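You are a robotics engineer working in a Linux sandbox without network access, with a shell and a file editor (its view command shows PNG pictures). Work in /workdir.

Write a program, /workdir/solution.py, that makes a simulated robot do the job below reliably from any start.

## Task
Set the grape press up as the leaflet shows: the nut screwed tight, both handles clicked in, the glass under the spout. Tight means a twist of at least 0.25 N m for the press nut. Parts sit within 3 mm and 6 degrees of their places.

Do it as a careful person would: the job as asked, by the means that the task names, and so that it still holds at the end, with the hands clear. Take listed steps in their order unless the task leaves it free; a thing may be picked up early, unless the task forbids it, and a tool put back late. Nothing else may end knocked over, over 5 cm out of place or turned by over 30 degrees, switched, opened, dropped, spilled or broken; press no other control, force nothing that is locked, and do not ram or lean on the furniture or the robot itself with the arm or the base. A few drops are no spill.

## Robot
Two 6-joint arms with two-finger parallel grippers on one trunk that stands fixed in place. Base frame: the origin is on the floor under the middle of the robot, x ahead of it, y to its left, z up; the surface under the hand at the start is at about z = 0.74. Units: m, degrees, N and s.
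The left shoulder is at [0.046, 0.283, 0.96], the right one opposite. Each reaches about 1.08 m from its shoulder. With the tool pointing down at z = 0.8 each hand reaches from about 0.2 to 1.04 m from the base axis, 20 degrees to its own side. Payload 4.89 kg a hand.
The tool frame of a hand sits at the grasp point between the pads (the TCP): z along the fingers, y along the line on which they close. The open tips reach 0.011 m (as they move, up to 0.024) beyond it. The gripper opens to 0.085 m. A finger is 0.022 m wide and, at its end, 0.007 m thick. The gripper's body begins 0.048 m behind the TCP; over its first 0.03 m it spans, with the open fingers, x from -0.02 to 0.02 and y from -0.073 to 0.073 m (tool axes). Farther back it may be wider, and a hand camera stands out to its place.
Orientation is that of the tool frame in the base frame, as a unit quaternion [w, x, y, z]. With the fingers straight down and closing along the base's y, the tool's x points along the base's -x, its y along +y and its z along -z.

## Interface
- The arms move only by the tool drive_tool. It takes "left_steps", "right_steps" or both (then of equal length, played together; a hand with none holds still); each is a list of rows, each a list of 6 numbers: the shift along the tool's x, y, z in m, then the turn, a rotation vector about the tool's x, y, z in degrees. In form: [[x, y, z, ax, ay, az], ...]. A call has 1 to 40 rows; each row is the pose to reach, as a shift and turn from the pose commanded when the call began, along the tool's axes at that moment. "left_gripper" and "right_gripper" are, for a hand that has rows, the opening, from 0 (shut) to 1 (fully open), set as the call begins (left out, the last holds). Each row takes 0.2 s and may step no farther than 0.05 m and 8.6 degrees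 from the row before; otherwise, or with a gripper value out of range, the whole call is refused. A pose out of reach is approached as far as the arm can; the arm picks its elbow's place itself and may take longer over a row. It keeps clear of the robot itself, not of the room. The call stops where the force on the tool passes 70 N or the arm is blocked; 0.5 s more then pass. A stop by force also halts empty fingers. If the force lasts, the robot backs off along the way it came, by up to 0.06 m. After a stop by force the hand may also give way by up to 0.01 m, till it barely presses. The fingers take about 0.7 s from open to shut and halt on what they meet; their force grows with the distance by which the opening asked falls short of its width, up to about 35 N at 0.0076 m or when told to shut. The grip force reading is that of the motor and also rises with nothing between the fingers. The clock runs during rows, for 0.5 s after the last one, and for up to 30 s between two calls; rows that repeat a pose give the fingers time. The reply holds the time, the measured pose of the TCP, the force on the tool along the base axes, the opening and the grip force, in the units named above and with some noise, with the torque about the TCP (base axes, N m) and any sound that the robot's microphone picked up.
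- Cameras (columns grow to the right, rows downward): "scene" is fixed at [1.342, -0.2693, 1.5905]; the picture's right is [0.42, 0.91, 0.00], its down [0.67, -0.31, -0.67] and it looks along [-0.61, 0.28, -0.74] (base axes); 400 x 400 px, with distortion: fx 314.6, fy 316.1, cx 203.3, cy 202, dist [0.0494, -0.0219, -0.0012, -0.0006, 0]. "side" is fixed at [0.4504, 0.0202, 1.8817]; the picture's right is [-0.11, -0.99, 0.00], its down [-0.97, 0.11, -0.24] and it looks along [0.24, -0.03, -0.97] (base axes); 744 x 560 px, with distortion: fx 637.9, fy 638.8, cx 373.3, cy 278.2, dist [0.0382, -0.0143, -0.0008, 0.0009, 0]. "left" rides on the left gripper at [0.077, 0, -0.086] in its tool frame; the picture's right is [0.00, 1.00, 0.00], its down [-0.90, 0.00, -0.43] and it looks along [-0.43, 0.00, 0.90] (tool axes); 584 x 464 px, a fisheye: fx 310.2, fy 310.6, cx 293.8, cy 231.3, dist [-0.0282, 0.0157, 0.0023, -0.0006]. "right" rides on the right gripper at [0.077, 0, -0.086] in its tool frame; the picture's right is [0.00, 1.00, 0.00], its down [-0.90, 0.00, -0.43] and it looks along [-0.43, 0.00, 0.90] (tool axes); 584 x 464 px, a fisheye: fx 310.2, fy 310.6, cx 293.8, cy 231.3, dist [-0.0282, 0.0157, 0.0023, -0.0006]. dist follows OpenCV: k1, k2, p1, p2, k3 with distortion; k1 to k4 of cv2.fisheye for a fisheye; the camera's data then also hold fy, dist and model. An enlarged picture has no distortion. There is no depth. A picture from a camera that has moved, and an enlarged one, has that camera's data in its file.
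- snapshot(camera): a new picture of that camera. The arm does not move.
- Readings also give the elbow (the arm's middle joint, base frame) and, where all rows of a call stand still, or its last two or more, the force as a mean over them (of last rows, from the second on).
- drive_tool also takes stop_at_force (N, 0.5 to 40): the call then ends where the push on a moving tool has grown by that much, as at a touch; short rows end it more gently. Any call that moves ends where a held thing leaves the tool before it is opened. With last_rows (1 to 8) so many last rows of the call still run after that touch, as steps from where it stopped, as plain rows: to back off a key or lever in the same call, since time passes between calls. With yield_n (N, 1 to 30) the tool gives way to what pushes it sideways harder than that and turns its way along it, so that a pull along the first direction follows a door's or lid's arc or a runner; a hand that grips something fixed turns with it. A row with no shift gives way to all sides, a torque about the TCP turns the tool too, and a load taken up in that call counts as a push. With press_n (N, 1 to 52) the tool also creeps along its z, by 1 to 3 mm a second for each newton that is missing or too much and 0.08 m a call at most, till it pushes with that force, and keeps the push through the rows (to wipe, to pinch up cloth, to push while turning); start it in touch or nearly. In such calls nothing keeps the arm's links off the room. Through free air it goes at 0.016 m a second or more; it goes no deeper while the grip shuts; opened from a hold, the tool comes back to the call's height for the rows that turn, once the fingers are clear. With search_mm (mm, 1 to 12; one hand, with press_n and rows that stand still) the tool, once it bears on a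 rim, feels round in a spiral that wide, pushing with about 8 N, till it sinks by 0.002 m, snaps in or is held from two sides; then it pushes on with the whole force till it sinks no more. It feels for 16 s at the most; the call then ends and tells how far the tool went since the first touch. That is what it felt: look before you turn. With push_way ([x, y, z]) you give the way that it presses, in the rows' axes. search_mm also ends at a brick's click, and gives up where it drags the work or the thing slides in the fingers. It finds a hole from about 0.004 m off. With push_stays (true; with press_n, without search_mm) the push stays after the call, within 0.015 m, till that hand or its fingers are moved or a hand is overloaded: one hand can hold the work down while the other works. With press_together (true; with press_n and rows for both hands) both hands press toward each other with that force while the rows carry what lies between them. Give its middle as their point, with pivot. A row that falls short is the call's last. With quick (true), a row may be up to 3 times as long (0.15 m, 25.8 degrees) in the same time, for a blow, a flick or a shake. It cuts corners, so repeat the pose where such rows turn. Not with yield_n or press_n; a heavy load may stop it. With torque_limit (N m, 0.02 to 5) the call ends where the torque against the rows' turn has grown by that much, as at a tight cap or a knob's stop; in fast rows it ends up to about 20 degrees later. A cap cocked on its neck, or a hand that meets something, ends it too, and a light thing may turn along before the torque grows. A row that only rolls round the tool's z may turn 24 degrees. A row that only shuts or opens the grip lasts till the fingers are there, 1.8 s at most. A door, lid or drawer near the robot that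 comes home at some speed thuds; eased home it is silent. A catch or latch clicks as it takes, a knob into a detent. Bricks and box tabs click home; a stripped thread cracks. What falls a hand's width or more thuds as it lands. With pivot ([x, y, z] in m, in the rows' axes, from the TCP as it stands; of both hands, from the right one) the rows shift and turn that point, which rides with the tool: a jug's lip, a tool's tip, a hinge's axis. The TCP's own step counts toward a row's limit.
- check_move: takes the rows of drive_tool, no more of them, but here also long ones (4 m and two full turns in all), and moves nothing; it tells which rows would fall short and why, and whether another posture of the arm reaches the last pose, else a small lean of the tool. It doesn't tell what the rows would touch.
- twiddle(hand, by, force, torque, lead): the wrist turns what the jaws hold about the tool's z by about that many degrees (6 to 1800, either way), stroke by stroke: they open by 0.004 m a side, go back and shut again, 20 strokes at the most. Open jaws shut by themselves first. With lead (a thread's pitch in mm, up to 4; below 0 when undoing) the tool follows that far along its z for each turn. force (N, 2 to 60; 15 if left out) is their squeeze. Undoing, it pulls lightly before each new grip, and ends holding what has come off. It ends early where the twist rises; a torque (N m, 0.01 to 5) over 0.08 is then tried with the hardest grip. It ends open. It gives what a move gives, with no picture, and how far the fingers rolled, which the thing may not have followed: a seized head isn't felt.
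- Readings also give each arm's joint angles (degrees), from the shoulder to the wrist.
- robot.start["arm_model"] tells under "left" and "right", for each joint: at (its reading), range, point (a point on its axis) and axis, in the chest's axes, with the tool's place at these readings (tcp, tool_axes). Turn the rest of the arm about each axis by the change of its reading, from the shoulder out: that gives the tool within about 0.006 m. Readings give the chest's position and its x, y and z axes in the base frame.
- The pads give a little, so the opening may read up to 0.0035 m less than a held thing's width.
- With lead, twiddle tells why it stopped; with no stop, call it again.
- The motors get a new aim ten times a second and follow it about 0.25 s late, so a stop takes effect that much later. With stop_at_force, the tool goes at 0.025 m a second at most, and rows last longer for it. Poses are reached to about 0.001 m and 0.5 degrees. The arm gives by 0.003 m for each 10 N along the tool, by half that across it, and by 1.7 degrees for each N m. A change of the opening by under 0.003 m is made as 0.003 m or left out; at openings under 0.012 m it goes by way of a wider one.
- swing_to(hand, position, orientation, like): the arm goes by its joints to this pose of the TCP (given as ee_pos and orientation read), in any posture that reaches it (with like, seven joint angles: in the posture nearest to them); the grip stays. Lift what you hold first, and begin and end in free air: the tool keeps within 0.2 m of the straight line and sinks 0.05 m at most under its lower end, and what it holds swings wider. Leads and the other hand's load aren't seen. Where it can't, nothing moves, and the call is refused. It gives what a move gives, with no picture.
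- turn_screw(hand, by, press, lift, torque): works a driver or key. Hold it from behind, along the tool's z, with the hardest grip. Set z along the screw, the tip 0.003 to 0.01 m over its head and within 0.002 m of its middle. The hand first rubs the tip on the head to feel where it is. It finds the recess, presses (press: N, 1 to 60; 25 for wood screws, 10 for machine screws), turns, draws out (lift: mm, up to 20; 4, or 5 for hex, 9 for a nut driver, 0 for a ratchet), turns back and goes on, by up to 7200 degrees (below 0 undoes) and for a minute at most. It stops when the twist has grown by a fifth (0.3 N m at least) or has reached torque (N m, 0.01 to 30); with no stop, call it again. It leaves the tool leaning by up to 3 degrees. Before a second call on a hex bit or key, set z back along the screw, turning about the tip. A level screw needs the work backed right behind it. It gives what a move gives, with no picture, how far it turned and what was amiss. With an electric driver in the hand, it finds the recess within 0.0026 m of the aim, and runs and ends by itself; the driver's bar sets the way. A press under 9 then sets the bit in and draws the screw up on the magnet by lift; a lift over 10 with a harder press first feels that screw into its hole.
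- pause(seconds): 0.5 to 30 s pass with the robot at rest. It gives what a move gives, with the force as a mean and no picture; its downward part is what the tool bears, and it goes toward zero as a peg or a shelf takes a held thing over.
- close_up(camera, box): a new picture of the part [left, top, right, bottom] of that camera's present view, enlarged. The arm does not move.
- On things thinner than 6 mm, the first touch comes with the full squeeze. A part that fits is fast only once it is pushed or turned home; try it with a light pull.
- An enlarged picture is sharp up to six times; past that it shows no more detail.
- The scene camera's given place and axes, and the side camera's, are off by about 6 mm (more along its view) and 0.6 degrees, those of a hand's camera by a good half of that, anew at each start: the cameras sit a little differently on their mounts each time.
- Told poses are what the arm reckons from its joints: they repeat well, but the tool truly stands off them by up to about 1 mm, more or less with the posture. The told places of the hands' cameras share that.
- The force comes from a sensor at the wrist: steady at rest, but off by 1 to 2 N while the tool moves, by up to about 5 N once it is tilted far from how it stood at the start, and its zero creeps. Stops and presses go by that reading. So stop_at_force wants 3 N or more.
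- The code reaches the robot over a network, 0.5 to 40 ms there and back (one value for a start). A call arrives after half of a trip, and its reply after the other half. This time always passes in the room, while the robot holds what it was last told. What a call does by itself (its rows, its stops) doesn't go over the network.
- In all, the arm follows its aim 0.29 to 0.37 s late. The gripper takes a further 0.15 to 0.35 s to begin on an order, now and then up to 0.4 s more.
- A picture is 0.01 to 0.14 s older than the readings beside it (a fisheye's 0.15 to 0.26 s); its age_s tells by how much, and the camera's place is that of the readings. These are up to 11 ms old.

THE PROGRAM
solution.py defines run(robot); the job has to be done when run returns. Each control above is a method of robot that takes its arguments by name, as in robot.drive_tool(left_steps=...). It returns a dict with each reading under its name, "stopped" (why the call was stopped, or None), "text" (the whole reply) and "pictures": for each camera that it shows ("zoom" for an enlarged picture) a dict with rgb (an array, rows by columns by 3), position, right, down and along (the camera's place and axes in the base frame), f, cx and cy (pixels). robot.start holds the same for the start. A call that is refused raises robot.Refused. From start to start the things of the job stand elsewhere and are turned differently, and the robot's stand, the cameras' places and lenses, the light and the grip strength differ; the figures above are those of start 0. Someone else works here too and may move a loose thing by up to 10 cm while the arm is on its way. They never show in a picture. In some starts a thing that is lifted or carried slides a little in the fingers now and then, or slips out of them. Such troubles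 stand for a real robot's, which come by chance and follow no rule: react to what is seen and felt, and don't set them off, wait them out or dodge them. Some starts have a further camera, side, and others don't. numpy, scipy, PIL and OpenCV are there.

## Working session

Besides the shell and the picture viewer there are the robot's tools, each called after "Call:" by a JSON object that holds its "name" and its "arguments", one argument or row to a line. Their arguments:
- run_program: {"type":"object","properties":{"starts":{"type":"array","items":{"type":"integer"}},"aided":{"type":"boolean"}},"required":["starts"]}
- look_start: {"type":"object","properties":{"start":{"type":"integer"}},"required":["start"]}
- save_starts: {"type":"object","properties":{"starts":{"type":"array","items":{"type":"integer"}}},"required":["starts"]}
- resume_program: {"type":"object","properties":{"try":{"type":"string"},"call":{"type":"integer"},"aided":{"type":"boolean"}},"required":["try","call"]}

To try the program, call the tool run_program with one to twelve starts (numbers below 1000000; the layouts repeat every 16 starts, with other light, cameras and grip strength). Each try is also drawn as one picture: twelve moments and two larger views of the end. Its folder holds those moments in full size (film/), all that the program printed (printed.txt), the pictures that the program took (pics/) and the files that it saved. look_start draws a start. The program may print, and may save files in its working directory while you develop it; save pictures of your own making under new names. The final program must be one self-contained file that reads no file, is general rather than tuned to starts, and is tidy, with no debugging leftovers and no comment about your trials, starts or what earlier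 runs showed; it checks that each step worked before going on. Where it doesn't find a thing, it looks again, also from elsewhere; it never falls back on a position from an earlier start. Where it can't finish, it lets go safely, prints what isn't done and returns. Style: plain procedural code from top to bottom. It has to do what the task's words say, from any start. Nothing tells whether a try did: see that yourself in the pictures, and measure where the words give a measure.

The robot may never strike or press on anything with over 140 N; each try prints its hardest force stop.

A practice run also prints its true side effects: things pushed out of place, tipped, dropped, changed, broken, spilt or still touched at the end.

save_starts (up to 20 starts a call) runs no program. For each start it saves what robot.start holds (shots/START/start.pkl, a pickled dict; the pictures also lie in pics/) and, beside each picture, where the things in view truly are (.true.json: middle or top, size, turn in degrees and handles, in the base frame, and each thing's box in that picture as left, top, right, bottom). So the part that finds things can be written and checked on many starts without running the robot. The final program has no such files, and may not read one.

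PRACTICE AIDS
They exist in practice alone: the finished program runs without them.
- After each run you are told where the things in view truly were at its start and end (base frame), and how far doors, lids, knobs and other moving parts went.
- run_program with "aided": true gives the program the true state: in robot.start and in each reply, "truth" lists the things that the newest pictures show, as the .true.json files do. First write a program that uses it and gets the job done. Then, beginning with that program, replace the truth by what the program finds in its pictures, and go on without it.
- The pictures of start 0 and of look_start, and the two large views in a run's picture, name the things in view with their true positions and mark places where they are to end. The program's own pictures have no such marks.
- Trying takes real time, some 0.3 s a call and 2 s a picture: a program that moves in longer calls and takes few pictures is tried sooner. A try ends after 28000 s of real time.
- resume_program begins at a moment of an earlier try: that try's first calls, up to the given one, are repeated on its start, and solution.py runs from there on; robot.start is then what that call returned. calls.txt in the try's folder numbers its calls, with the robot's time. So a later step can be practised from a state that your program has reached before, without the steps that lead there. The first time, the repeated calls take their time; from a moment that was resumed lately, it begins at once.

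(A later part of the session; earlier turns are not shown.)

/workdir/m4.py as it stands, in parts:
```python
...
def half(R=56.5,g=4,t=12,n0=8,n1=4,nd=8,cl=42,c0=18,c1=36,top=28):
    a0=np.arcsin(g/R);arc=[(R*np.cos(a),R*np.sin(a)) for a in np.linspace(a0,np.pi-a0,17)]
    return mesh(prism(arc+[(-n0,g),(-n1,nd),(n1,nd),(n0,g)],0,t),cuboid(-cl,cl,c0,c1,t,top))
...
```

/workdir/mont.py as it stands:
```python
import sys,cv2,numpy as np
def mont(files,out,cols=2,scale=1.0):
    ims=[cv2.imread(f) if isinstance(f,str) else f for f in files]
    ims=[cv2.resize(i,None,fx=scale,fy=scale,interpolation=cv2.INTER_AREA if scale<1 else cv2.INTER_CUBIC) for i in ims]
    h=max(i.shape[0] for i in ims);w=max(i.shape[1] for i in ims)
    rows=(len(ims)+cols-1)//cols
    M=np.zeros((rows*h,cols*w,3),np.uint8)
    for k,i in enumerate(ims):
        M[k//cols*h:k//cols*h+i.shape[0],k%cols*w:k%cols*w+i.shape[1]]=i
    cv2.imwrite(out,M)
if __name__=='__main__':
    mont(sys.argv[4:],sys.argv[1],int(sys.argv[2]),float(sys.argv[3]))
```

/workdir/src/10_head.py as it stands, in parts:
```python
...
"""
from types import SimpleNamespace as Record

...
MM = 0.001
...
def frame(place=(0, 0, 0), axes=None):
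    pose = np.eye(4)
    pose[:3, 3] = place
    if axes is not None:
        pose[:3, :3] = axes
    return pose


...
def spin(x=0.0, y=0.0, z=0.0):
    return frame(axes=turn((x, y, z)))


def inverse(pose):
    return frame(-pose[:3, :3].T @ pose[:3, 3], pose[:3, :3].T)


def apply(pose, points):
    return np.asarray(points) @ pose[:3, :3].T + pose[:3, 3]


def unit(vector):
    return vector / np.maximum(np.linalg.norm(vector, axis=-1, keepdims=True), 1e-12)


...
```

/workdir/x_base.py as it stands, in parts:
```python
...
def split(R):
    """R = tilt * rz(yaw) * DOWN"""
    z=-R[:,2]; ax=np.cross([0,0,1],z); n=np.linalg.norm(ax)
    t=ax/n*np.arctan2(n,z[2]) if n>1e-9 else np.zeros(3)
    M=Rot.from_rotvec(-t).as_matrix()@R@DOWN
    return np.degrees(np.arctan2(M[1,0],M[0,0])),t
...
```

```bash
cd /workdir && cat x_base.py && cat dev.py && cat meas.py && cat m4.py && cat m1.py && cat m5.py && cat lst.py && cat solution.py | tail -60
```

```text
import numpy as np, cv2, pickle
from scipy.spatial.transform import Rotation as Rot
class S: pass
def rq(q): return Rot.from_quat([q[1],q[2],q[3],q[0]]).as_matrix()
def rz(a): return Rot.from_euler('z',a,degrees=True).as_matrix()
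def ry(a): return Rot.from_euler('y',a,degrees=True).as_matrix()
def rx(a): return Rot.from_euler('x',a,degrees=True).as_matrix()
DOWN=np.diag([-1.,1,-1])
def pose(h): return np.array(S.r[h+'_ee_pos']),rq(S.r[h+'_orientation'])
def split(R):
    """R = tilt * rz(yaw) * DOWN"""
    z=-R[:,2]; ax=np.cross([0,0,1],z); n=np.linalg.norm(ax)
    t=ax/n*np.arctan2(n,z[2]) if n>1e-9 else np.zeros(3)
    M=Rot.from_rotvec(-t).as_matrix()@R@DOWN
    return np.degrees(np.arctan2(M[1,0],M[0,0])),t
def move(h,p,R=None,grip=None,step=0.04,ang=7.5,hold=1,quiet=False,**kw):
    p0,R0=pose(h); p=np.array(p,float)
    if R is None:R=R0
    y0,t0=split(R0);y1,t1=split(R)
    n=int(max(1,np.ceil(max(np.linalg.norm(p-p0)/step,np.hypot(y1-y0,np.degrees(np.linalg.norm(t1-t0)))/ang))))
    rows=[]
    for k in range(1,n+1):
        s=k/n; Rk=Rot.from_rotvec(t0+(t1-t0)*s).as_matrix()@rz(y0+(y1-y0)*s)@DOWN
        rows.append([float(v) for v in list(R0.T@(p-p0)*s)+list(Rot.from_matrix(R0.T@Rk).as_rotvec(degrees=True))])
    if n>20 and abs(y1-y0)>150:
        Rk=Rot.from_rotvec((t0+t1)/2).as_matrix()@rz((y0+y1)/2)@DOWN
        move(h,(p+p0)/2,Rk,grip,step,ang,0,True);return move(h,p,R,grip,step,ang,hold,quiet,**kw)
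    rows+=[rows[-1]]*hold
    a={h+'_steps':rows[:40]}
    if grip is not None:a[h+'_gripper']=grip
    S.r=S.robot.drive_tool(**a,**kw)
    p1,R1=pose(h)
    if not quiet:print('move',h,np.round(p,4),'err mm',np.round((p1-p)*1000,2),np.round(Rot.from_matrix(R1@R.T).as_rotvec(degrees=True),2),S.r['stopped'],S.r[h+'_wrist_force'],S.r[h+'_grip_width'])
    return S.r
CAMP=np.array([0.077,0,-0.086]); CAMR=np.array([[0,1,0],[-0.9026,0,-0.4305],[-0.4305,0,0.9026]]).T
def aim(target,dist,yaw,elev):
    """tool pose with camera looking at target from dist; yaw of tool, elev = angle of view from the vertical"""
    R=rz(yaw)@ry(-(elev-25.5))@DOWN
    al=R@CAMR[:,2]
    return np.array(target)-al*dist-R@CAMP,R
S.pics=[]
def shot(h,box=None,name=''):
    r=S.robot.snapshot(camera=h) if box is None else S.robot.close_up(camera=h,box=box)
    p=dict(list(r['pictures'].values())[0]); p['tool']=pose(h); p['name']=name;p['truth']=r.get('truth');p['hand']=h
    S.pics.append(p); return p
def dump():
    pickle.dump(S.pics,open('pics.pkl','wb'))
import glob,pickle,sys,time
for f in sorted(glob.glob('/workdir/src/*.py')): exec(compile(open(f).read(),f,'exec'))
from mont import mont
def overlay(view,items,flip=True,label='',count=900,scale=1):
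    im=cv2.cvtColor(np.clip(view.rgb,0,255).astype(np.uint8),cv2.COLOR_RGB2BGR)
    if scale!=1: im=cv2.resize(im,None,fx=scale,fy=scale,interpolation=cv2.INTER_CUBIC if scale>1 else cv2.INTER_AREA)
    cols=[(0,255,0),(255,0,0),(255,0,255),(255,255,0),(0,0,255),(0,255,255)]
    for k,(m,pose) in enumerate(items):
        try: pts,d=edge_points(view,m,pose,count)
        except Exception as e: continue
        for u in (project(view,apply(pose,pts))+0.5)*scale-0.5:
            x,y=int(round(u[0])),int(round(u[1])); im[y:y+1,x:x+1]=cols[k%6]
            if scale>=1: im[y:y+2,x:x+2]=cols[k%6]
    if flip: im=im[::-1,::-1].copy()
    cv2.putText(im,label,(5,20),0,0.6,(0,255,0),2)
    return im
def show(pose): return '%s yaw %.2f tilt %.2f'%(np.round(pose[:3,3]*1000,1),heading(pose[:3,0]),angle_between(pose[:3,2],UP))
from dev import *
P=pickle.load(open('runs/004_start0/pics.pkl','rb'))
V=[make_view(p,frame(*p['tool'])) for p in P]
for v,p in zip(V,P): v.hand=p['hand']; v.told=v.camera.copy(); v.name=p['name']
def setcal(cal):
    for v in V: v.camera=v.told@cal[v.hand]
def parfit(views,build,par,free,pose,blurs,cal=None,count=900,spread=(20,20,20,30,30,30)):
    """fit pose, parameters and optionally the cameras"""
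    par=dict(par);start=pose;hands=['left','right']
    for blur in blurs:
        m=build(**par); mid=m.ends.reshape(-1,3)
        dms=[(build(**{**par,k:par[k]+0.01}).ends-m.ends)/0.01 for k in free]
        seen=[]
        for v in views:
            pts,dirs=edge_points(v,m,pose,count)
            if len(pts)<5: continue
            a=m.ends[:,0];b=m.ends[:,1]-a;L=(b*b).sum(1)+1e-18
            t=np.clip(((pts[:,None]-a)*b).sum(2)/L,0,1); d=np.linalg.norm(a+t[...,None]*b-pts[:,None],axis=2)-1e-6*np.abs(dirs@unit(b).T)
            e=d.argmin(1);t=t[np.arange(len(e)),e][:,None]
            D=np.array([dm[e,0]*(1-t)+dm[e,1]*t for dm in dms]).reshape(len(free),len(e),3)
            seen.append((v,pts,D,edge_search(v,pose,pts,dirs,int(2.5*blur)+3)))
        dp=np.zeros(len(free)); n=18+len(free)
        for it in range(8):
            st=np.r_[1/np.r_[np.array(spread[:3])*MM,np.radians(spread[3:])]**2,np.tile(np.r_[[1/0.005**2]*3,[1/0.01**2]*3],2)*(1 if cal else 1e12),np.ones(len(free))/4]
            A=np.diag(st);g=np.zeros(n);g[:6]=-st[:6]*difference(pose,start)
            for v,pts,D,found in seen:
                gap,w,bp,bc=edge_pull(v,pose,pts+np.tensordot(dp,D,1),found,blur)
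                J=np.zeros((len(gap),n));J[:,:6]=bp;o=6+6*hands.index(v.hand);J[:,o:o+6]=bc
                J[:,18:]=((D@pose[:3,:3].T)*bp[:,:3]).sum(2).T
                W=J.T*w/blur**2*0.2;A+=W@J;g+=W@gap
            s=np.linalg.solve(A,g);pose=nudged(pose,s[:6]);dp+=s[18:]
            if cal:
                for i,h in enumerate(hands): cal[h]=cal[h]@nudged(np.eye(4),s[6+6*i:12+6*i])
                setcal(cal)
        for k,d in zip(free,dp): par[k]+=d
    print({k:round(float(v),2) for k,v in par.items()}); print(show(pose),'support %.2f'%support(views,build(**par),pose))
    return par,pose
from m1 import *
par,ppose,cal=pickle.load(open('m1.pkl','rb'));setcal(cal)
XZ=frame(axes=[[1,0,0],[0,0,-1],[0,1,0]])
def block(L=48,w=9,h=9,a=16.5,b=38,d=5):
    return mesh(prism([(-L,-h),(-b,-h),(-b,-h+d),(-a,-h+d),(-a,-h),(a,-h),(a,-h+d),(b,-h+d),(b,-h),(L,-h),(L,h),(-L,h)],-w,w,XZ))
def half(R=56.5,g=4,t=12,n0=8,n1=4,nd=8,cl=42,c0=18,c1=36,top=28):
    a0=np.arcsin(g/R);arc=[(R*np.cos(a),R*np.sin(a)) for a in np.linspace(a0,np.pi-a0,17)]
    return mesh(prism(arc+[(-n0,g),(-n1,nd),(n1,nd),(n0,g)],0,t),cuboid(-cl,cl,c0,c1,t,top))
def plate(R=40,t=6,r=16,h=20,ri=6.5): return mesh(lathe([(ri,0),(R,0),(R,t),(r,t),(r,h),(ri,h)]))
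def nut(R=15,ri=6,h=24,x=48,r=9,rs=4.2,rc=5.8,s0=4,s1=22,aw=4.5,a0=7,a1=19):
    return mesh(tube(ri,R,0,h),cuboid(-x+r-1,-R+1,-aw,aw,a0,a1),cuboid(x-r+1,R-1,-aw,aw,a0,a1),*[lathe([(rs,s0),(r,s0),(r,s1),(rc,s1),(rs,s1-2)],k*x) for k in(1,-1)])
def grate(w=14,t=1.4,h=20,tw=9,tt=2,top=38): return mesh(cuboid(-t,t,-w,w,0,h),cuboid(-tt,tt,-tw,tw,h,top))
def holder(a=2.2,b=10.5,w=17.5,h=12): return mesh(cuboid(a,b,-w,w,0,h),cuboid(-a,-b,-w,w,0,h))
def gh(w=14,t=1.4,h=20,tw=9,tt=2,top=38,a=2.2,b=10.5,hw=17.5,hh=12): return mesh(cuboid(-t,t,-w,w,0,h),cuboid(-tt,tt,-tw,tw,h,top),cuboid(a,b,-hw,hw,0,hh),cuboid(-a,-b,-hw,hw,0,hh))
def glass(R=27,Ri=25,r=23,h=52,rb=21,b=5): return mesh(lathe([(0,0),(r,0),(R,h),(Ri,h),(rb,b),(0,b)],sides=32),clear=True)
def handle(rp=4,rt=2.8,z0=-27,z1=-24.5,z2=-14,r2=7.6,z3=-11,r3=7.8,z4=-7,r4=6.2,z5=4,r5=9,z6=19,r6=9.4,z7=27,r7=4.5):
    return mesh(lathe([(0,z0),(rt,z0),(rp,z1),(rp,z2),(r2,z2),(r3,z3),(r4,z4),(r5,z5),(r6,z6),(r7,z7),(0,z7)]))
def stand(R=13,ri=4.4,h=16): return mesh(tube(ri,R,0,h))
def best(vs,m,starts,reach=0.006):
    c=[]
    for s in starts:
        q=fit_pose(vs,m,s,reach);c.append((support(vs,m,q),q))
    c.sort(key=lambda a:-a[0]);return c[0][1]
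def tilts(c,yaw,t,n=6): return [frame(c,turn((t*np.cos(a),t*np.sin(a),0))@turn((0,0,yaw))) for a in np.arange(n)*2*np.pi/n]
ims=[];res={}
def do(name,f,idx,starts,free=None,showi=(0,1),spread=(20,20,20,30,30,30)):
    print(name);vs=[V[i] for i in idx];d=defaults(f)
    q=best(vs,f(**d),starts) if len(starts)>1 else starts[0]
    d,q=parfit(vs,f,d,free or list(d),q,[8,5,4,3,2,1.5,1.2],None,600,spread=spread)
    for i in showi: ims.append(overlay(vs[i],[(f(**d),q)],count=400))
    res[name]=(d,q)
if __name__=='__main__':
    do('block',block,range(23,27),[frame([0.761,-0.249,0.761],turn((0,0,66)))],showi=(1,))
    do('half',half,range(27,31),[s@shift(0,-0.03,-0.014) for y in(-40,140) for s in tilts([0.622,-0.211,0.764],y,10)],showi=(1,2))
    do('half2',half,range(47,51),[s@shift(0,-0.03,-0.014) for y in(96,-84) for s in tilts([0.611,0.258,0.759],y,13)],showi=(2,))
    do('plate',plate,range(43,47),[s@shift(0,0,-0.01) for s in tilts([0.635,0.381,0.761],0,17)],showi=(1,))
    do('nut',nut,range(19,23),[frame([0.857,-0.39,0.752],turn((0,0,7)))],showi=(0,1),spread=(5,5,.01,.01,.01,3))
    do('grate',gh,range(14,19),[frame([0.78,-0.352,0.752],turn((0,0,90)))],showi=(1,4),spread=(5,5,.3,.01,.01,3))
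    do('glass',glass,range(31,35),[s@shift(0,0,-0.026) for s in tilts([0.618,-0.375,0.773],0,25)],showi=(1,))
    do('handle',handle,(51,53,55,57),[frame([0.88,0.233,0.7615],turn((0,0,y))@turn((0,90,0))) for y in range(0,360,30)],showi=(0,))
    do('stand',stand,(52,54,56,58),[frame([0.785+x,0.278+y,0.752]) for x in (0.08,0.09,0.1) for y in (0.025,0.035,0.045)],showi=(2,))
    mont(ims,'v/a.png',4,0.8);pickle.dump(res,open('m4.pkl','wb'))
from meas import *
def press(bx0=-95,bx1=175,by=95,bz=14,ri=60,ro=68,sw=7,top=146,tr=90,tri=86,tz0=75,tz1=92,sx=118,sy=17,sw2=3,sz0=75,sz1=92,sf=78,p0=92,p1=96,p2=100,p3=104,py=10,pz=97,spr=6,spz=225,rib=50,rw=2.5,h0=130,h1=140,h2=88,h3=98,hr=69.5,gz=125):
    s=[cuboid(bx0,bx1,-by,by,0,bz)]
    s+=[cuboid(ri,ro,-sw,sw,sf,top,spin(z=15*k)) for k in range(24)]
    s+=[cuboid(rib,ri,-rw,rw,gz,top,spin(z=180*k)) for k in range(2)]
    s+=[lathe([(0,tz0),(tr,tz0),(tr,tz1),(tri,tz1),(tri,sf),(0,sf)],sides=48),tube(0,spr,gz,spz,sides=16),tube(0,ri+1,sf,gz)]
    s+=[tube(ro,hr,h0,h1,sides=48),tube(ro,hr,h2,h3,sides=48)]
    s+=[prism([(-sy,sz0),(sy,sz0),(sy,sz1),(sy-sw2,sz1),(sy-sw2,sf),(-sy+sw2,sf),(-sy+sw2,sz1),(-sy,sz1)],88,sx,frame(axes=[[0,0,1],[1,0,0],[0,1,0]]))]
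    s+=[cuboid(a,b,k*py,k*sy,sf,pz) for a,b in((p0,p1),(p2,p3)) for k in(1,-1)]
    return mesh(*s)
import inspect
def defaults(f): return {k:float(v.default) for k,v in inspect.signature(f).parameters.items()}
if __name__=='__main__':
    par=defaults(press)
    pose=frame([0.666,-0.011,0.74],turn((0,0,177)))@shift(-0.04)
    cal={'left':np.eye(4),'right':np.eye(4)}
    vs=[v for v in V if v.name=='press']
    par,pose=parfit(vs,press,par,['top','tr','tz1','tz0','bz','ro','ri','spz'],pose,[8,6,4,3,2],cal,2000,spread=(5,5,.01,.01,.01,3))
    for h in cal: print(h,np.round(difference(cal[h],np.eye(4))*[1e3,1e3,1e3,57.3,57.3,57.3],2))
    m=press(**par)
    mont([overlay(V[i],[(m,pose)],count=3000) for i in (3,6,7)],'v/a.png',3)
    pickle.dump((par,pose,cal),open('m1.pkl','wb'))
from m3 import *
# leaflet corners clicked in the 0.8-scaled montage
def o(i,x,y): return (i,(x-467*(i-59))/0.8,(y-934)/0.8)
for n,obs in (('top left',[o(59,111,1006),o(61,1132,992)]),('bottom left',[o(59,120,1208),o(60,604,1272),o(61,1091,1159)]),('bottom right',[o(59,392,1221),o(60,809,1154),o(61,1305,1303)])):
    print(n,*tri(*obs))
def leaf(w=210,z0=5,x1=150,z1=264,t=5):
    return mesh(prism([(0,z0),(t,z0-2),(x1+t,z1-2),(x1,z1)],-w,w,frame(axes=[[1,0,0],[0,0,-1],[0,1,0]])))
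X=[tri(*obs)[0] for obs in ([o(59,111,1006),o(61,1132,992)],[o(59,120,1208),o(60,604,1272),o(61,1091,1159)],[o(59,392,1221),o(60,809,1154),o(61,1305,1303)])]
q=frame([*((X[1]+X[2])/2)[:2],0.7385],turn((0,0,heading(X[1]-X[2])-90)))
d=defaults(leaf);d['x1']=(X[0]-X[1])[0]*1000;d['w']=np.linalg.norm(X[1]-X[2])*500
d,q=parfit(V[59:62],leaf,d,['w','z0','x1','z1'],q,[4,3,2,1.5],spread=(20,20,.01,.01,.01,3))
import json,glob,pickle,sys
for s in map(int,sys.argv[1:]):
    d=pickle.load(open(f'shots/{s}/start.pkl','rb'))
    print('== start',s,list(d['pictures'].keys()),d['left_ee_pos'],d['right_ee_pos'],d['chest position'])
    seen={}
    for f in sorted(glob.glob(f'shots/{s}/pics/*.true.json')):
        for t in json.load(open(f))['things']:
            seen[(t['name'],tuple(t['centre']))]=t
    for k in sorted(seen):
        t=seen[k];print('  %-24s'%t['name'],t['centre'],t['size'],'yaw',t['yaw'],'tilt',t['tilt'],t['foot_top_z'], {a:b for a,b in t.items() if a not in('name','centre','size','yaw','tilt','foot_top_z','box')} or '')
import numpy as np, cv2, pickle
from scipy.spatial.transform import Rotation as Rot
class S: pass
def rq(q): return Rot.from_quat([q[1],q[2],q[3],q[0]]).as_matrix()
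def rz(a): return Rot.from_euler('z',a,degrees=True).as_matrix()
def ry(a): return Rot.from_euler('y',a,degrees=True).as_matrix()
def rx(a): return Rot.from_euler('x',a,degrees=True).as_matrix()
DOWN=np.diag([-1.,1,-1])
def pose(h): return np.array(S.r[h+'_ee_pos']),rq(S.r[h+'_orientation'])
def split(R):
    """R = tilt * rz(yaw) * DOWN"""
    z=-R[:,2]; ax=np.cross([0,0,1],z); n=np.linalg.norm(ax)
    t=ax/n*np.arctan2(n,z[2]) if n>1e-9 else np.zeros(3)
    M=Rot.from_rotvec(-t).as_matrix()@R@DOWN
    return np.degrees(np.arctan2(M[1,0],M[0,0])),t
def move(h,p,R=None,grip=None,step=0.04,ang=7.5,hold=1,quiet=False,**kw):
    p0,R0=pose(h); p=np.array(p,float)
    if R is None:R=R0
    y0,t0=split(R0);y1,t1=split(R)
    n=int(max(1,np.ceil(max(np.linalg.norm(p-p0)/step,np.hypot(y1-y0,np.degrees(np.linalg.norm(t1-t0)))/ang))))
    rows=[]
    for k in range(1,n+1):
        s=k/n; Rk=Rot.from_rotvec(t0+(t1-t0)*s).as_matrix()@rz(y0+(y1-y0)*s)@DOWN
        rows.append([float(v) for v in list(R0.T@(p-p0)*s)+list(Rot.from_matrix(R0.T@Rk).as_rotvec(degrees=True))])
    if n>20 and abs(y1-y0)>150:
        Rk=Rot.from_rotvec((t0+t1)/2).as_matrix()@rz((y0+y1)/2)@DOWN
        move(h,(p+p0)/2,Rk,grip,step,ang,0,True);return move(h,p,R,grip,step,ang,hold,quiet,**kw)
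    rows+=[rows[-1]]*hold
    a={h+'_steps':rows[:40]}
    if grip is not None:a[h+'_gripper']=grip
    S.r=S.robot.drive_tool(**a,**kw)
    p1,R1=pose(h)
    if not quiet:print('move',h,np.round(p,4),'err mm',np.round((p1-p)*1000,2),np.round(Rot.from_matrix(R1@R.T).as_rotvec(degrees=True),2),S.r['stopped'],S.r[h+'_wrist_force'],S.r[h+'_grip_width'])
    return S.r
CAMP=np.array([0.077,0,-0.086]); CAMR=np.array([[0,1,0],[-0.9026,0,-0.4305],[-0.4305,0,0.9026]]).T
def aim(target,dist,yaw,elev):
    """tool pose with camera looking at target from dist; yaw of tool, elev = angle of view from the vertical"""
    R=rz(yaw)@ry(-(elev-25.5))@DOWN
    al=R@CAMR[:,2]
    return np.array(target)-al*dist-R@CAMP,R
S.pics=[]
def shot(h,box=None,name=''):
    r=S.robot.snapshot(camera=h) if box is None else S.robot.close_up(camera=h,box=box)
    p=dict(list(r['pictures'].values())[0]); p['tool']=pose(h); p['name']=name;p['truth']=r.get('truth');p['hand']=h
    S.pics.append(p); return p
def dump():
    pickle.dump(S.pics,open('pics.pkl','wb'))
def run(robot):
    S.robot=robot;S.r=robot.start
    np.set_printoptions(suppress=True,linewidth=200)
    h='right';rng=np.random.default_rng(0)
    move(h,[0.55,-0.2,1.0],DOWN,hold=2)
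    cmd=np.array([0.55,-0.2,1.0])
    for s,n,hold in [(0,1,0)]*4+[(0.2,1,0)]*6+[(0.4,1,0)]*6+[(1,1,0)]*5+[(1,1,3)]*5+[(5,5,0)]*4+[(5,5,3)]*4:
        d=rng.normal(size=3);d*=s/1000/np.linalg.norm(d);cmd=cmd+d;p0=pose(h)[0]
        rows=[[float(v) for v in DOWN@d*k/n]+[0,0,0] for k in range(1,n+1)];rows+=[rows[-1]]*hold
        S.r=robot.drive_tool(right_steps=rows);p1=pose(h)[0]
        print(s,hold,'asked',np.round(d*1000,1),'went',np.round((p1-p0)*1000,1),'off',np.round((p1-cmd)*1000,1))
```

View /workdir/start0/pics/000_scene.png

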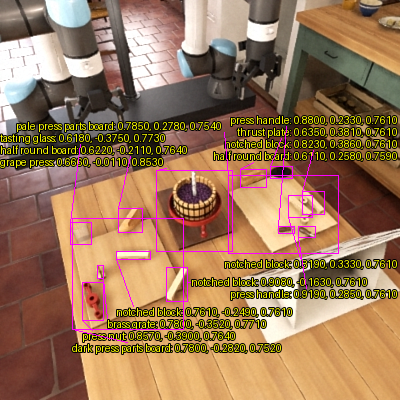

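View /workdir/start0/pics/000_side.png

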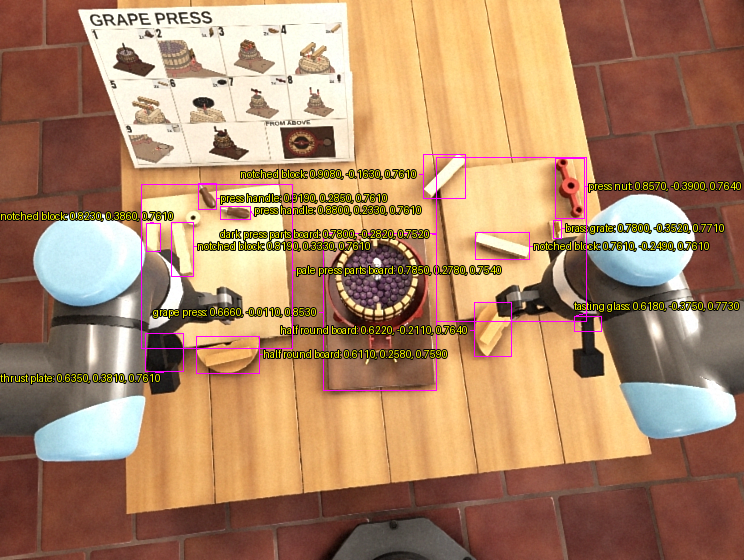

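```bash
cd /workdir && python lst.py 0 1 2 6 && python -c "
import pickle,numpy as np
d=pickle.load(open('shots/0/start.pkl','rb'))
print(d.keys());print(d['arm_model']['left']);print({k:(v if k!='rgb' else v.shape) for k,v in d['pictures']['left'].items()})
"; ls runs
```

```text
== start 0 ['scene', 'right', 'left', 'side'] [0.6131, 0.2289, 1.1131] [0.5823, -0.2161, 1.1032] [0.0, 0.0, 0.9599]
  brass grate              [0.78, -0.352, 0.771] [0.004, 0.028, 0.038] yaw -90.0 tilt 0 [0.752, 0.79] 
  dark press parts board   [0.78, -0.282, 0.752] [0.26, 0.29, 0.024] yaw -90.0 tilt 0 [0.74, 0.764] 
  grape press              [0.666, -0.011, 0.853] [0.27, 0.19, 0.226] yaw 177.0 tilt 0 [0.74, 0.965] 
  half round board         [0.611, 0.258, 0.759] [0.113, 0.052, 0.028] yaw 96.0 tilt 13 [0.737, 0.782] 
  half round board         [0.622, -0.211, 0.764] [0.113, 0.052, 0.028] yaw -40.0 tilt 10 [0.74, 0.788] 
  notched block            [0.761, -0.249, 0.761] [0.096, 0.018, 0.018] yaw 66.0 tilt 0 [0.752, 0.77] 
  notched block            [0.819, 0.333, 0.761] [0.096, 0.018, 0.018] yaw -172.0 tilt 0 [0.752, 0.77] 
  notched block            [0.823, 0.386, 0.761] [0.096, 0.018, 0.018] yaw 0.0 tilt 0 [0.752, 0.77] 
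  notched block            [0.908, -0.163, 0.761] [0.096, 0.018, 0.018] yaw 131.0 tilt 0 [0.752, 0.77] 
  pale press parts board   [0.785, 0.278, 0.754] [0.26, 0.29, 0.028] yaw -89.0 tilt 0 [0.74, 0.768] 
  press handle             [0.88, 0.233, 0.761] [0.019, 0.019, 0.054] yaw 163.0 tilt 90 [0.751, 0.772] 
  press handle             [0.919, 0.285, 0.761] [0.019, 0.019, 0.054] yaw 116.0 tilt 90 [0.751, 0.772] 
  press nut                [0.857, -0.39, 0.764] [0.115, 0.03, 0.024] yaw -173.0 tilt 0 [0.752, 0.776] 
  tasting glass            [0.618, -0.375, 0.773] [0.054, 0.054, 0.052] yaw -168.0 tilt 25 [0.736, 0.81] 
  thrust plate             [0.635, 0.381, 0.761] [0.08, 0.08, 0.02] yaw -88.0 tilt 17 [0.74, 0.783] 
== start 1 ['scene', 'right', 'left', 'side'] [0.6137, 0.2208, 1.0557] [0.6374, -0.2459, 1.0537] [-0.0, 0.0, 0.9602]
  brass grate              [0.737, -0.401, 0.771] [0.004, 0.028, 0.038] yaw -96.0 tilt 0 [0.752, 0.79] 
  dark press parts board   [0.743, -0.332, 0.752] [0.26, 0.29, 0.024] yaw -96.0 tilt 0 [0.74, 0.764] 
  grape press              [0.657, -0.058, 0.853] [0.27, 0.19, 0.226] yaw -178.0 tilt 0 [0.74, 0.965] 
  half round board         [0.544, -0.263, 0.754] [0.113, 0.052, 0.028] yaw 128.0 tilt 0 [0.74, 0.768] 
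  half round board         [0.625, 0.206, 0.766] [0.113, 0.052, 0.028] yaw -103.0 tilt 0 [0.752, 0.78] 
  notched block            [0.681, -0.272, 0.761] [0.096, 0.018, 0.018] yaw -118.0 tilt 0 [0.752, 0.77] 
  notched block            [0.705, 0.177, 0.761] [0.096, 0.018, 0.018] yaw -90.0 tilt 0 [0.752, 0.77] 
  notched block            [0.809, 0.186, 0.761] [0.096, 0.018, 0.018] yaw 38.0 tilt 0 [0.752, 0.77] 
  notched block            [0.854, -0.267, 0.761] [0.096, 0.018, 0.018] yaw -133.0 tilt 0 [0.752, 0.77] 
  pale press parts board   [0.73, 0.232, 0.754] [0.26, 0.29, 0.028] yaw -90.0 tilt 0 [0.74, 0.768] 
  press handle             [0.796, 0.301, 0.761] [0.019, 0.019, 0.054] yaw -136.0 tilt 90 [0.751, 0.772] 
  press handle             [0.883, 0.3, 0.756] [0.019, 0.019, 0.054] yaw -11.0 tilt 110 [0.737, 0.775] 
  press nut                [0.825, -0.417, 0.764] [0.115, 0.03, 0.024] yaw 2.0 tilt 0 [0.752, 0.776] 
  tasting glass            [0.652, -0.393, 0.778] [0.054, 0.054, 0.052] yaw -96.0 tilt 0 [0.752, 0.804] 
  thrust plate             [0.656, 0.339, 0.762] [0.08, 0.08, 0.02] yaw 142.0 tilt 0 [0.752, 0.772] 
== start 2 ['scene', 'right', 'left', 'side'] [0.5758, 0.2329, 1.0496] [0.6026, -0.2138, 1.0666] [0.0, -0.0001, 0.9601]
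  brass grate              [0.662, -0.299, 0.771] [0.004, 0.028, 0.038] yaw -93.0 tilt 0 [0.752, 0.79] 
  dark press parts board   [0.665, -0.229, 0.752] [0.26, 0.29, 0.024] yaw -93.0 tilt 0 [0.74, 0.764] 
  grape press              [0.647, 0.052, 0.853] [0.27, 0.19, 0.226] yaw -1.0 tilt 0 [0.74, 0.965] 
  half round board         [0.497, 0.238, 0.76] [0.113, 0.052, 0.028] yaw 46.0 tilt 10 [0.736, 0.783] 
  half round board         [0.561, -0.135, 0.766] [0.113, 0.052, 0.028] yaw -168.0 tilt 0 [0.752, 0.78] 
  notched block            [0.716, -0.213, 0.761] [0.096, 0.018, 0.018] yaw 91.0 tilt 0 [0.752, 0.77] 
  notched block            [0.795, 0.4, 0.761] [0.096, 0.018, 0.018] yaw 136.0 tilt 0 [0.752, 0.77] 
  notched block            [0.803, -0.204, 0.761] [0.096, 0.018, 0.018] yaw 92.0 tilt 0 [0.752, 0.77] 
  notched block            [0.81, 0.28, 0.761] [0.096, 0.018, 0.018] yaw 48.0 tilt 0 [0.752, 0.77] 
  pale press parts board   [0.68, 0.332, 0.754] [0.26, 0.29, 0.028] yaw -90.0 tilt 0 [0.74, 0.768] 
  press handle             [0.691, 0.28, 0.761] [0.019, 0.019, 0.054] yaw 165.0 tilt 90 [0.751, 0.772] 
  press handle             [0.745, 0.252, 0.761] [0.019, 0.019, 0.054] yaw -169.0 tilt 90 [0.751, 0.772] 
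  press nut                [0.799, -0.327, 0.764] [0.115, 0.03, 0.024] yaw 25.0 tilt 0 [0.752, 0.776] 
  tasting glass            [0.526, -0.31, 0.778] [0.054, 0.054, 0.052] yaw -156.0 tilt 0 [0.752, 0.804] 
  thrust plate             [0.543, 0.393, 0.762] [0.08, 0.08, 0.02] yaw 166.0 tilt 0 [0.752, 0.772] 
== start 6 ['scene', 'right', 'left', 'side'] [0.588, 0.3804, 1.0895] [0.6577, -0.2303, 1.0573] [-0.0, -0.0001, 0.9601]
  brass grate              [0.737, -0.262, 0.771] [0.004, 0.028, 0.038] yaw -90.0 tilt 0 [0.752, 0.79] 
  dark press parts board   [0.737, -0.192, 0.752] [0.26, 0.29, 0.024] yaw -90.0 tilt 0 [0.74, 0.764] 
  grape press              [0.73, 0.1, 0.853] [0.27, 0.19, 0.226] yaw -90.0 tilt 0 [0.74, 0.965] 
  half round board         [0.607, -0.129, 0.766] [0.113, 0.052, 0.028] yaw -147.0 tilt 0 [0.752, 0.78] 
  half round board         [0.621, 0.336, 0.766] [0.113, 0.052, 0.028] yaw -91.0 tilt 0 [0.752, 0.78] 
  notched block            [0.707, -0.18, 0.761] [0.096, 0.018, 0.018] yaw 75.0 tilt 0 [0.752, 0.77] 
  notched block            [0.816, 0.47, 0.761] [0.096, 0.018, 0.018] yaw 145.0 tilt 0 [0.752, 0.77] 
  notched block            [0.854, -0.109, 0.761] [0.096, 0.018, 0.018] yaw 131.0 tilt 0 [0.752, 0.77] 
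  notched block            [0.885, 0.295, 0.749] [0.096, 0.018, 0.018] yaw -101.0 tilt 90 [0.74, 0.758] 
  pale press parts board   [0.721, 0.392, 0.754] [0.26, 0.29, 0.028] yaw -91.0 tilt 0 [0.74, 0.768] 
  press handle             [0.795, 0.37, 0.761] [0.019, 0.019, 0.054] yaw 89.0 tilt 90 [0.751, 0.772] 
  press handle             [0.822, 0.318, 0.761] [0.019, 0.019, 0.054] yaw 76.0 tilt 90 [0.751, 0.772] 
  press nut                [0.9, -0.243, 0.758] [0.115, 0.03, 0.024] yaw -68.0 tilt 24 [0.733, 0.782] 
  tasting glass            [0.603, -0.26, 0.778] [0.054, 0.054, 0.052] yaw 37.0 tilt 0 [0.752, 0.804] 
  thrust plate             [0.619, 0.469, 0.762] [0.08, 0.08, 0.02] yaw -115.0 tilt 0 [0.752, 0.772] 
dict_keys(['stopped', 'text', 'time', 'left_ee_pos', 'left_orientation', 'left_wrist_force', 'left_torque', 'left_grip_width', 'left_gripper_force', 'left_joint angles', 'left_elbow', 'right_ee_pos', 'right_orientation', 'right_wrist_force', 'right_torque', 'right_grip_width', 'right_gripper_force', 'right_joint angles', 'right_elbow', 'chest position', 'chest axes', 'pictures', 'arm_model'])
{'at': [5.81, 10.62, 0.0, 82.69, 93.3, 90.0, 5.78], 'range': [[-170.0, 170.0], [-95.0, 112.0], [0.0, 0.0], [2.0, 164.0], [-66.0, 273.0], [-170.0, 170.0], [-175.0, 175.0]], 'point': [[0.06, 0.42, 0.0], [0.046, 0.2827, 0.0], [0.046, 0.2827, 0.0], [0.1372, 0.4051, 0.4177], [0.5266, 0.3655, 0.395], [0.5137, 0.2392, 0.395], [0.6132, 0.229, 0.295]], 'axis': [[0.0, 0.0, -1.0], [0.1012, 0.9949, 0.0], [0.0, 0.0, 0.0], [0.1012, 0.9949, 0.0], [-0.1012, -0.9949, 0.0], [0.9949, -0.1012, -0.0004], [0.0004, 0.0, 1.0]], 'slides': [False, False, False, False, False, False, False], 'tcp': [0.6131, 0.229, 0.153], 'tool_axes': [[-1.0, 0.0005, 0.0004], [0.0005, 1.0, 0.0], [-0.0004, 0.0, -1.0]]}
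{'position': array([0.5366, 0.2289, 1.1979]), 'right': array([ 5.e-04,  1.e+00, -9.e-04]), 'down': array([ 9.027e-01, -1.000e-04,  4.303e-01]), 'along': array([ 0.4303, -0.0012, -0.9027]), 'f': 310.2, 'cx': 293.8, 'cy': 231.3, 'fy': 310.6, 'dist': array([-0.0282,  0.0157,  0.0023, -0.0006]), 'model': 'fisheye', 'age_s': 0.256, 'rgb': (464, 584, 3)}
002_start0
003_start0
004_start0
005_start0
006_start0
007_start0
```

```bash
cd /workdir && cat > src/20_mesh.py <<'EOF'
# ---------------------------------------------------------------- meshes

def make_bulk(corners, pose, bore=None):
    """The box round these corners; with a bore, the upright ring round them."""
    low, high = corners.min(0), corners.max(0)
    return Record(pose=pose @ frame((low + high) / 2), half=(high - low) / 2, bore=bore)


def prism(outline, low, high, pose=np.eye(4)):
    """A counter-clockwise outline drawn out along z."""
    n = len(outline)
    corners = np.array([(x, y, z) for z in (low, high) for x, y in outline]) * MM
    faces = [list(range(n))[::-1], list(range(n, 2 * n))]
    faces += [[i, (i + 1) % n, (i + 1) % n + n, i + n] for i in range(n)]
    return apply(pose, corners), faces, make_bulk(corners, pose)


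def cuboid(x0, x1, y0, y1, z0, z1, pose=np.eye(4)):
    (x0, x1), (y0, y1) = sorted((x0, x1)), sorted((y0, y1))
    return prism([(x0, y0), (x1, y0), (x1, y1), (x0, y1)], z0, z1, pose)


def strut(start, end, width, depth, pose=np.eye(4)):
    """A bar between two points (y, z), width wide along x."""
    along = np.r_[0, np.subtract(end, start)]
    axes = frame(np.r_[0, start] * MM, spin(x=np.degrees(np.arctan2(-along[1], along[2])))[:3, :3])
    return cuboid(-width / 2, width / 2, -depth / 2, depth / 2, 0, np.linalg.norm(along), pose @ axes)


def lathe(profile, x=0.0, y=0.0, sides=24):
    """A counter-clockwise loop of (radius, height) turned about an upright axis."""
    angles = np.arange(sides) * 2 * np.pi / sides
    corners = np.array([(x + r * np.cos(a), y + r * np.sin(a), z) for r, z in profile for a in angles]) * MM
    faces = []
    for i in range(len(profile)):
        j = (i + 1) % len(profile)
        if profile[i][0] or profile[j][0]:
            faces += [[i * sides + k, i * sides + (k + 1) % sides, j * sides + (k + 1) % sides, j * sides + k]
                      for k in range(sides)]
    return corners, faces, make_bulk(corners, np.eye(4), min(r for r, _ in profile) * MM)


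def tube(inner, outer, low, high, x=0.0, y=0.0, sides=24):
    return lathe([(inner, low), (outer, low), (outer, high), (inner, high)], x, y, sides)


def skin_points(ends, triangles, area):
    """Points a few millimetres apart along the edges and over the faces."""
    spacing = max(4 * MM, np.sqrt(area.sum() / 6000))
    lines = [np.linspace(a, b, int(np.linalg.norm(b - a) / spacing) + 2) for a, b in ends]
    chance = np.random.default_rng(0)
    which = chance.choice(len(area), int(area.sum() / spacing ** 2), p=area / area.sum())
    faces = (chance.dirichlet((1, 1, 1), len(which))[:, :, None] * triangles[which]).sum(1)
    points = np.concatenate(lines + [faces])
    return points[np.unique(np.round(points / spacing * 1.5), axis=0, return_index=True)[1]]


def mesh(*solids, clear=False):
    """The edges (with the normals of their two faces), triangles, skin and bulks of some solids."""
    ends, normals, triangles = [], [], []
    for corners, faces, _ in solids:
        beside = {}
        for face in faces:
            loop = corners[face]
            after = np.roll(loop, -1, 0)
            normal = unit(np.cross(loop, after).sum(0))
            for a, b in zip(face, face[1:] + face[:1]):
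                beside.setdefault((min(a, b), max(a, b)), []).append(normal)
            if len(face) == 4:
                triangles += [loop[[0, 1, 2]], loop[[0, 2, 3]]]
            else:
                triangles += [np.array([loop.mean(0), a, b]) for a, b in zip(loop, after)]
        for pair, both in beside.items():
            if len(both) == 2:
                ends.append(corners[list(pair)])
                normals.append(both)
    ends, normals, triangles = np.array(ends), np.array(normals), np.array(triangles)
    area = np.linalg.norm(np.cross(triangles[:, 1] - triangles[:, 0], triangles[:, 2] - triangles[:, 0]), axis=1) / 2
    crease = (normals[:, 0] * normals[:, 1]).sum(1) < 0.6
    corners = np.unique(ends.reshape(-1, 3), axis=0)
    middle = (corners.min(0) + corners.max(0)) / 2
    return Record(ends=ends, normals=normals, crease=crease, triangles=triangles[area > 1e-9], clear=clear,
                  corners=corners, middle=middle, radius=np.linalg.norm(corners - middle, axis=1).max(),
                  skin=np.concatenate([corners, skin_points(ends[crease], triangles, area)]),
                  bulks=[bulk for _, _, bulk in solids])


def depth_outside(bulk, points):
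    """The distance from a bulk of points given in its frame; below zero inside it."""
    beyond = np.abs(points) - bulk.half
    if bulk.bore is not None:
        radius = np.hypot(points[:, 0], points[:, 1])
        beyond[:, 0] = np.maximum(radius - bulk.half[0], bulk.bore - radius if bulk.bore else -1)
        beyond[:, 1] = -1
    outside = np.maximum(beyond, 0)
    return np.sqrt(np.einsum("ij,ij->i", outside, outside)) + np.minimum(np.maximum.reduce(beyond.T), 0)


def clearance(points, things, limit):
    """How near the points come to the things, told up to limit."""
    low, high = points.min(0) - limit, points.max(0) + limit
    for thing in things:
        centre = apply(thing.pose, thing.model.middle)
        if np.linalg.norm(centre - np.clip(centre, low, high)) > thing.model.radius:
            continue
        local = apply(inverse(thing.pose), points)
        local = local[((local > thing.model.corners.min(0) - limit) & (local < thing.model.corners.max(0) + limit)).all(1)]
        for bulk in thing.model.bulks if len(local) else ():
            limit = min(limit, depth_outside(bulk, apply(inverse(bulk.pose), local)).min())
    return limit


EOF
cat > src/30_parts.py <<'EOF'
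# ---------------------------------------------------------------- drawings

TABLE_HEIGHT = 0.74
BOARD_HEIGHT = 0.012
ALONG_Y = frame(axes=[[1, 0, 0], [0, 0, -1], [0, 1, 0]])
ALONG_X = frame(axes=[[0, 0, 1], [1, 0, 0], [0, 1, 0]])
BOTH = (1, -1)

BASE = cuboid(-99, 169, -93.5, 93.5, 0, 14)
TRAY = lathe([(0, 74.5), (87, 74.5), (87, 92), (83, 92), (83, 78), (0, 78)], sides=48)
SPOUT = prism([(-17.5, 74.5), (17.5, 74.5), (17.5, 91.5), (14.5, 91.5), (14.5, 78), (-14.5, 78), (-14.5, 91.5),
               (-17.5, 91.5)], 86, 111.5, ALONG_X)
POSTS = [cuboid(x, x + 4, 10.5 * side, 17.5 * side, 78, 96) for x in (86, 94) for side in BOTH]
RIBS = [cuboid(48 * side, 58 * side, -3, 3, 120, 146) for side in BOTH]
SPINDLE = lathe([(0, 120), (5.7, 120), (5.7, 223.5), (3.7, 225.5), (0, 225.5)], sides=16)
GRAPES = tube(0, 59, 78, 120)
STAVES = [cuboid(58, 66, -6.5, 6.5, 78, 146, spin(z=15 * k)) for k in range(24)]
HOOPS = [tube(66, 66.8, low, low + 10, sides=48) for low in (90, 126)]

TABLE = mesh(cuboid(-2000, 2000, -2000, 2000, -200, 0))
PRESS = mesh(BASE, TRAY, SPOUT, SPINDLE, GRAPES, *POSTS, *RIBS, *STAVES, *HOOPS)
PRESS.bulks = mesh(BASE, TRAY, SPOUT, SPINDLE, GRAPES, *RIBS, tube(58, 67, 78, 146), tube(0, 80, 14, 78),
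                   cuboid(86, 98, -17.5, 17.5, 78, 96)).bulks
BOARD = mesh(cuboid(-145, 145, -130, 130, 0, 12))
LEAFLET = mesh(prism([(0, 5), (5, 3), (155, 263), (150, 265)], -210, 210, ALONG_Y))
STAND = mesh(tube(4.7, 13, 0, 16))
HOLDER = mesh(*[cuboid(2 * side, 10 * side, -18, 18, 0, 12) for side in BOTH])

GRATE = mesh(cuboid(-1.3, 1.3, -14, 14, 0, 20), cuboid(-2, 2, -8.5, 8.5, 20, 38))
HALF_BOARD = mesh(prism([(56.3 * np.cos(a), 56.3 * np.sin(a)) for a in np.linspace(0.076, np.pi - 0.076, 17)]
                        + [(-9, 4.3), (-4.9, 8.2), (4.9, 8.2), (9, 4.3)], 0, 12),
                  cuboid(-39.5, 39.5, 18.2, 35.3, 12, 28))
BLOCK = mesh(prism([(-48, -9), (-37, -9), (-37, -3.2), (-16.5, -3.2), (-16.5, -9), (16.5, -9), (16.5, -3.2),
                    (37, -3.2), (37, -9), (48, -9), (48, 9), (-48, 9)], -9, 9, ALONG_Y))
PLATE = mesh(tube(7, 40, 0, 6, sides=32), tube(7, 16, 6, 20))
NUT = mesh(tube(6.4, 16, 0, 24), *[cuboid(15 * side, 40 * side, -4.7, 4.7, 7, 19) for side in BOTH],
           *[lathe([(4.5, 4), (9.5, 4), (9.5, 22), (6, 22), (4.5, 20)], 48 * side) for side in BOTH])
HANDLE = mesh(lathe([(0, -28), (2.8, -28), (4, -25.3), (4, -14), (8, -14), (8, -10), (6.6, -5.7), (9.5, 4), (9.5, 20),
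                     (5, 26), (0, 26)]))
GLASS = mesh(lathe([(0, 0), (23, 0), (27, 52), (25, 52), (21, 5), (0, 5)], sides=32), clear=True)


def tip_reach(opening):
    """How far the finger tips stand beyond the TCP at this opening."""
    return np.sqrt(0.0575 ** 2 - (opening / 2 - 0.0057) ** 2) - 0.033


@cache
def gripper(opening):
    """The hand with its camera in the tool's frame, for an opening in whole millimetres."""
    gap, tip = opening / 2, tip_reach(opening * MM) / MM
    fingers = []
    for side in (np.eye(4), spin(z=180)):
        fingers += [cuboid(-11, 11, gap, gap + 7.5, tip - 37.5, tip, side),
                    cuboid(-8, 8, gap + 7, gap + 13, tip - 40, tip - 6, side),
                    cuboid(-14, 14, gap + 2, gap + 32, tip - 52, tip - 38, side),
                    strut((gap + 25, tip - 46), (58, -78), 28, 20, side),
                    strut((gap + 7.5, tip - 42), (13, -80), 39, 12, side)]
    hand = mesh(*fingers, cuboid(-19.5, 19.5, -42, 42, -100, -48), tube(0, 38, -200, -98, sides=12),
                cuboid(-55, -30, -18, 18, -122, -82), cuboid(64, 101, -17, 17, -116, -78), cuboid(30, 80, -8, 8, -128, -100))
    hand.screens = mesh(*fingers).triangles
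    return hand


EOF
sed -i 's/^from types import SimpleNamespace as Record/from functools import cache\nfrom types import SimpleNamespace as Record/' src/10_head.py
python --version; python - <<'EOF'
import time;t=time.time()
from dev import *
print(time.time()-t)
for n in 'PRESS BOARD LEAFLET GRATE HALF_BOARD BLOCK PLATE NUT HANDLE GLASS'.split(): m=globals()[n];print(n,len(m.ends),len(m.triangles),len(m.skin),len(m.bulks))
t=time.time();g=gripper(30);print(time.time()-t,len(g.skin))
import pickle
d=pickle.load(open('shots/0/start.pkl','rb'));print(d['arm_model']['right'])
EOF
```

```text
Python 3.13.15
0.5441653728485107
PRESS 1828 1748 6717 10
BOARD 12 12 5113 1
LEAFLET 12 12 5225 1
GRATE 24 24 155 2
HALF_BOARD 75 96 1103 2
BLOCK 36 48 510 1
PLATE 448 448 1131 2
NUT 696 696 1101 5
HANDLE 456 432 398 1
GLASS 288 256 1194 1
0.022470712661743164 5698
{'at': [7.48, 7.32, 0.0, 88.0, 95.31, 89.99, 7.49], 'range': [[-170.0, 170.0], [-95.0, 112.0], [0.0, 0.0], [2.0, 164.0], [-66.0, 273.0], [-170.0, 170.0], [-175.0, 175.0]], 'point': [[0.06, -0.42, 0.0], [0.042, -0.2832, 0.0], [0.042, -0.2832, 0.0], [0.1128, -0.406, 0.4215], [0.4997, -0.3552, 0.3852], [0.4832, -0.2293, 0.3852], [0.5824, -0.2162, 0.2852]], 'axis': [[0.0, 0.0, 1.0], [-0.1302, 0.9915, 0.0], [0.0, 0.0, 0.0], [-0.1302, 0.9915, 0.0], [0.1302, -0.9915, 0.0], [-0.9915, -0.1302, 0.0], [-0.0001, 0.0001, -1.0]], 'slides': [False, False, False, False, False, False, False], 'tcp': [0.5823, -0.2162, 0.1432], 'tool_axes': [[-1.0, 0.0001, 0.0001], [0.0001, 1.0, 0.0001], [-0.0001, 0.0001, -1.0]]}
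```

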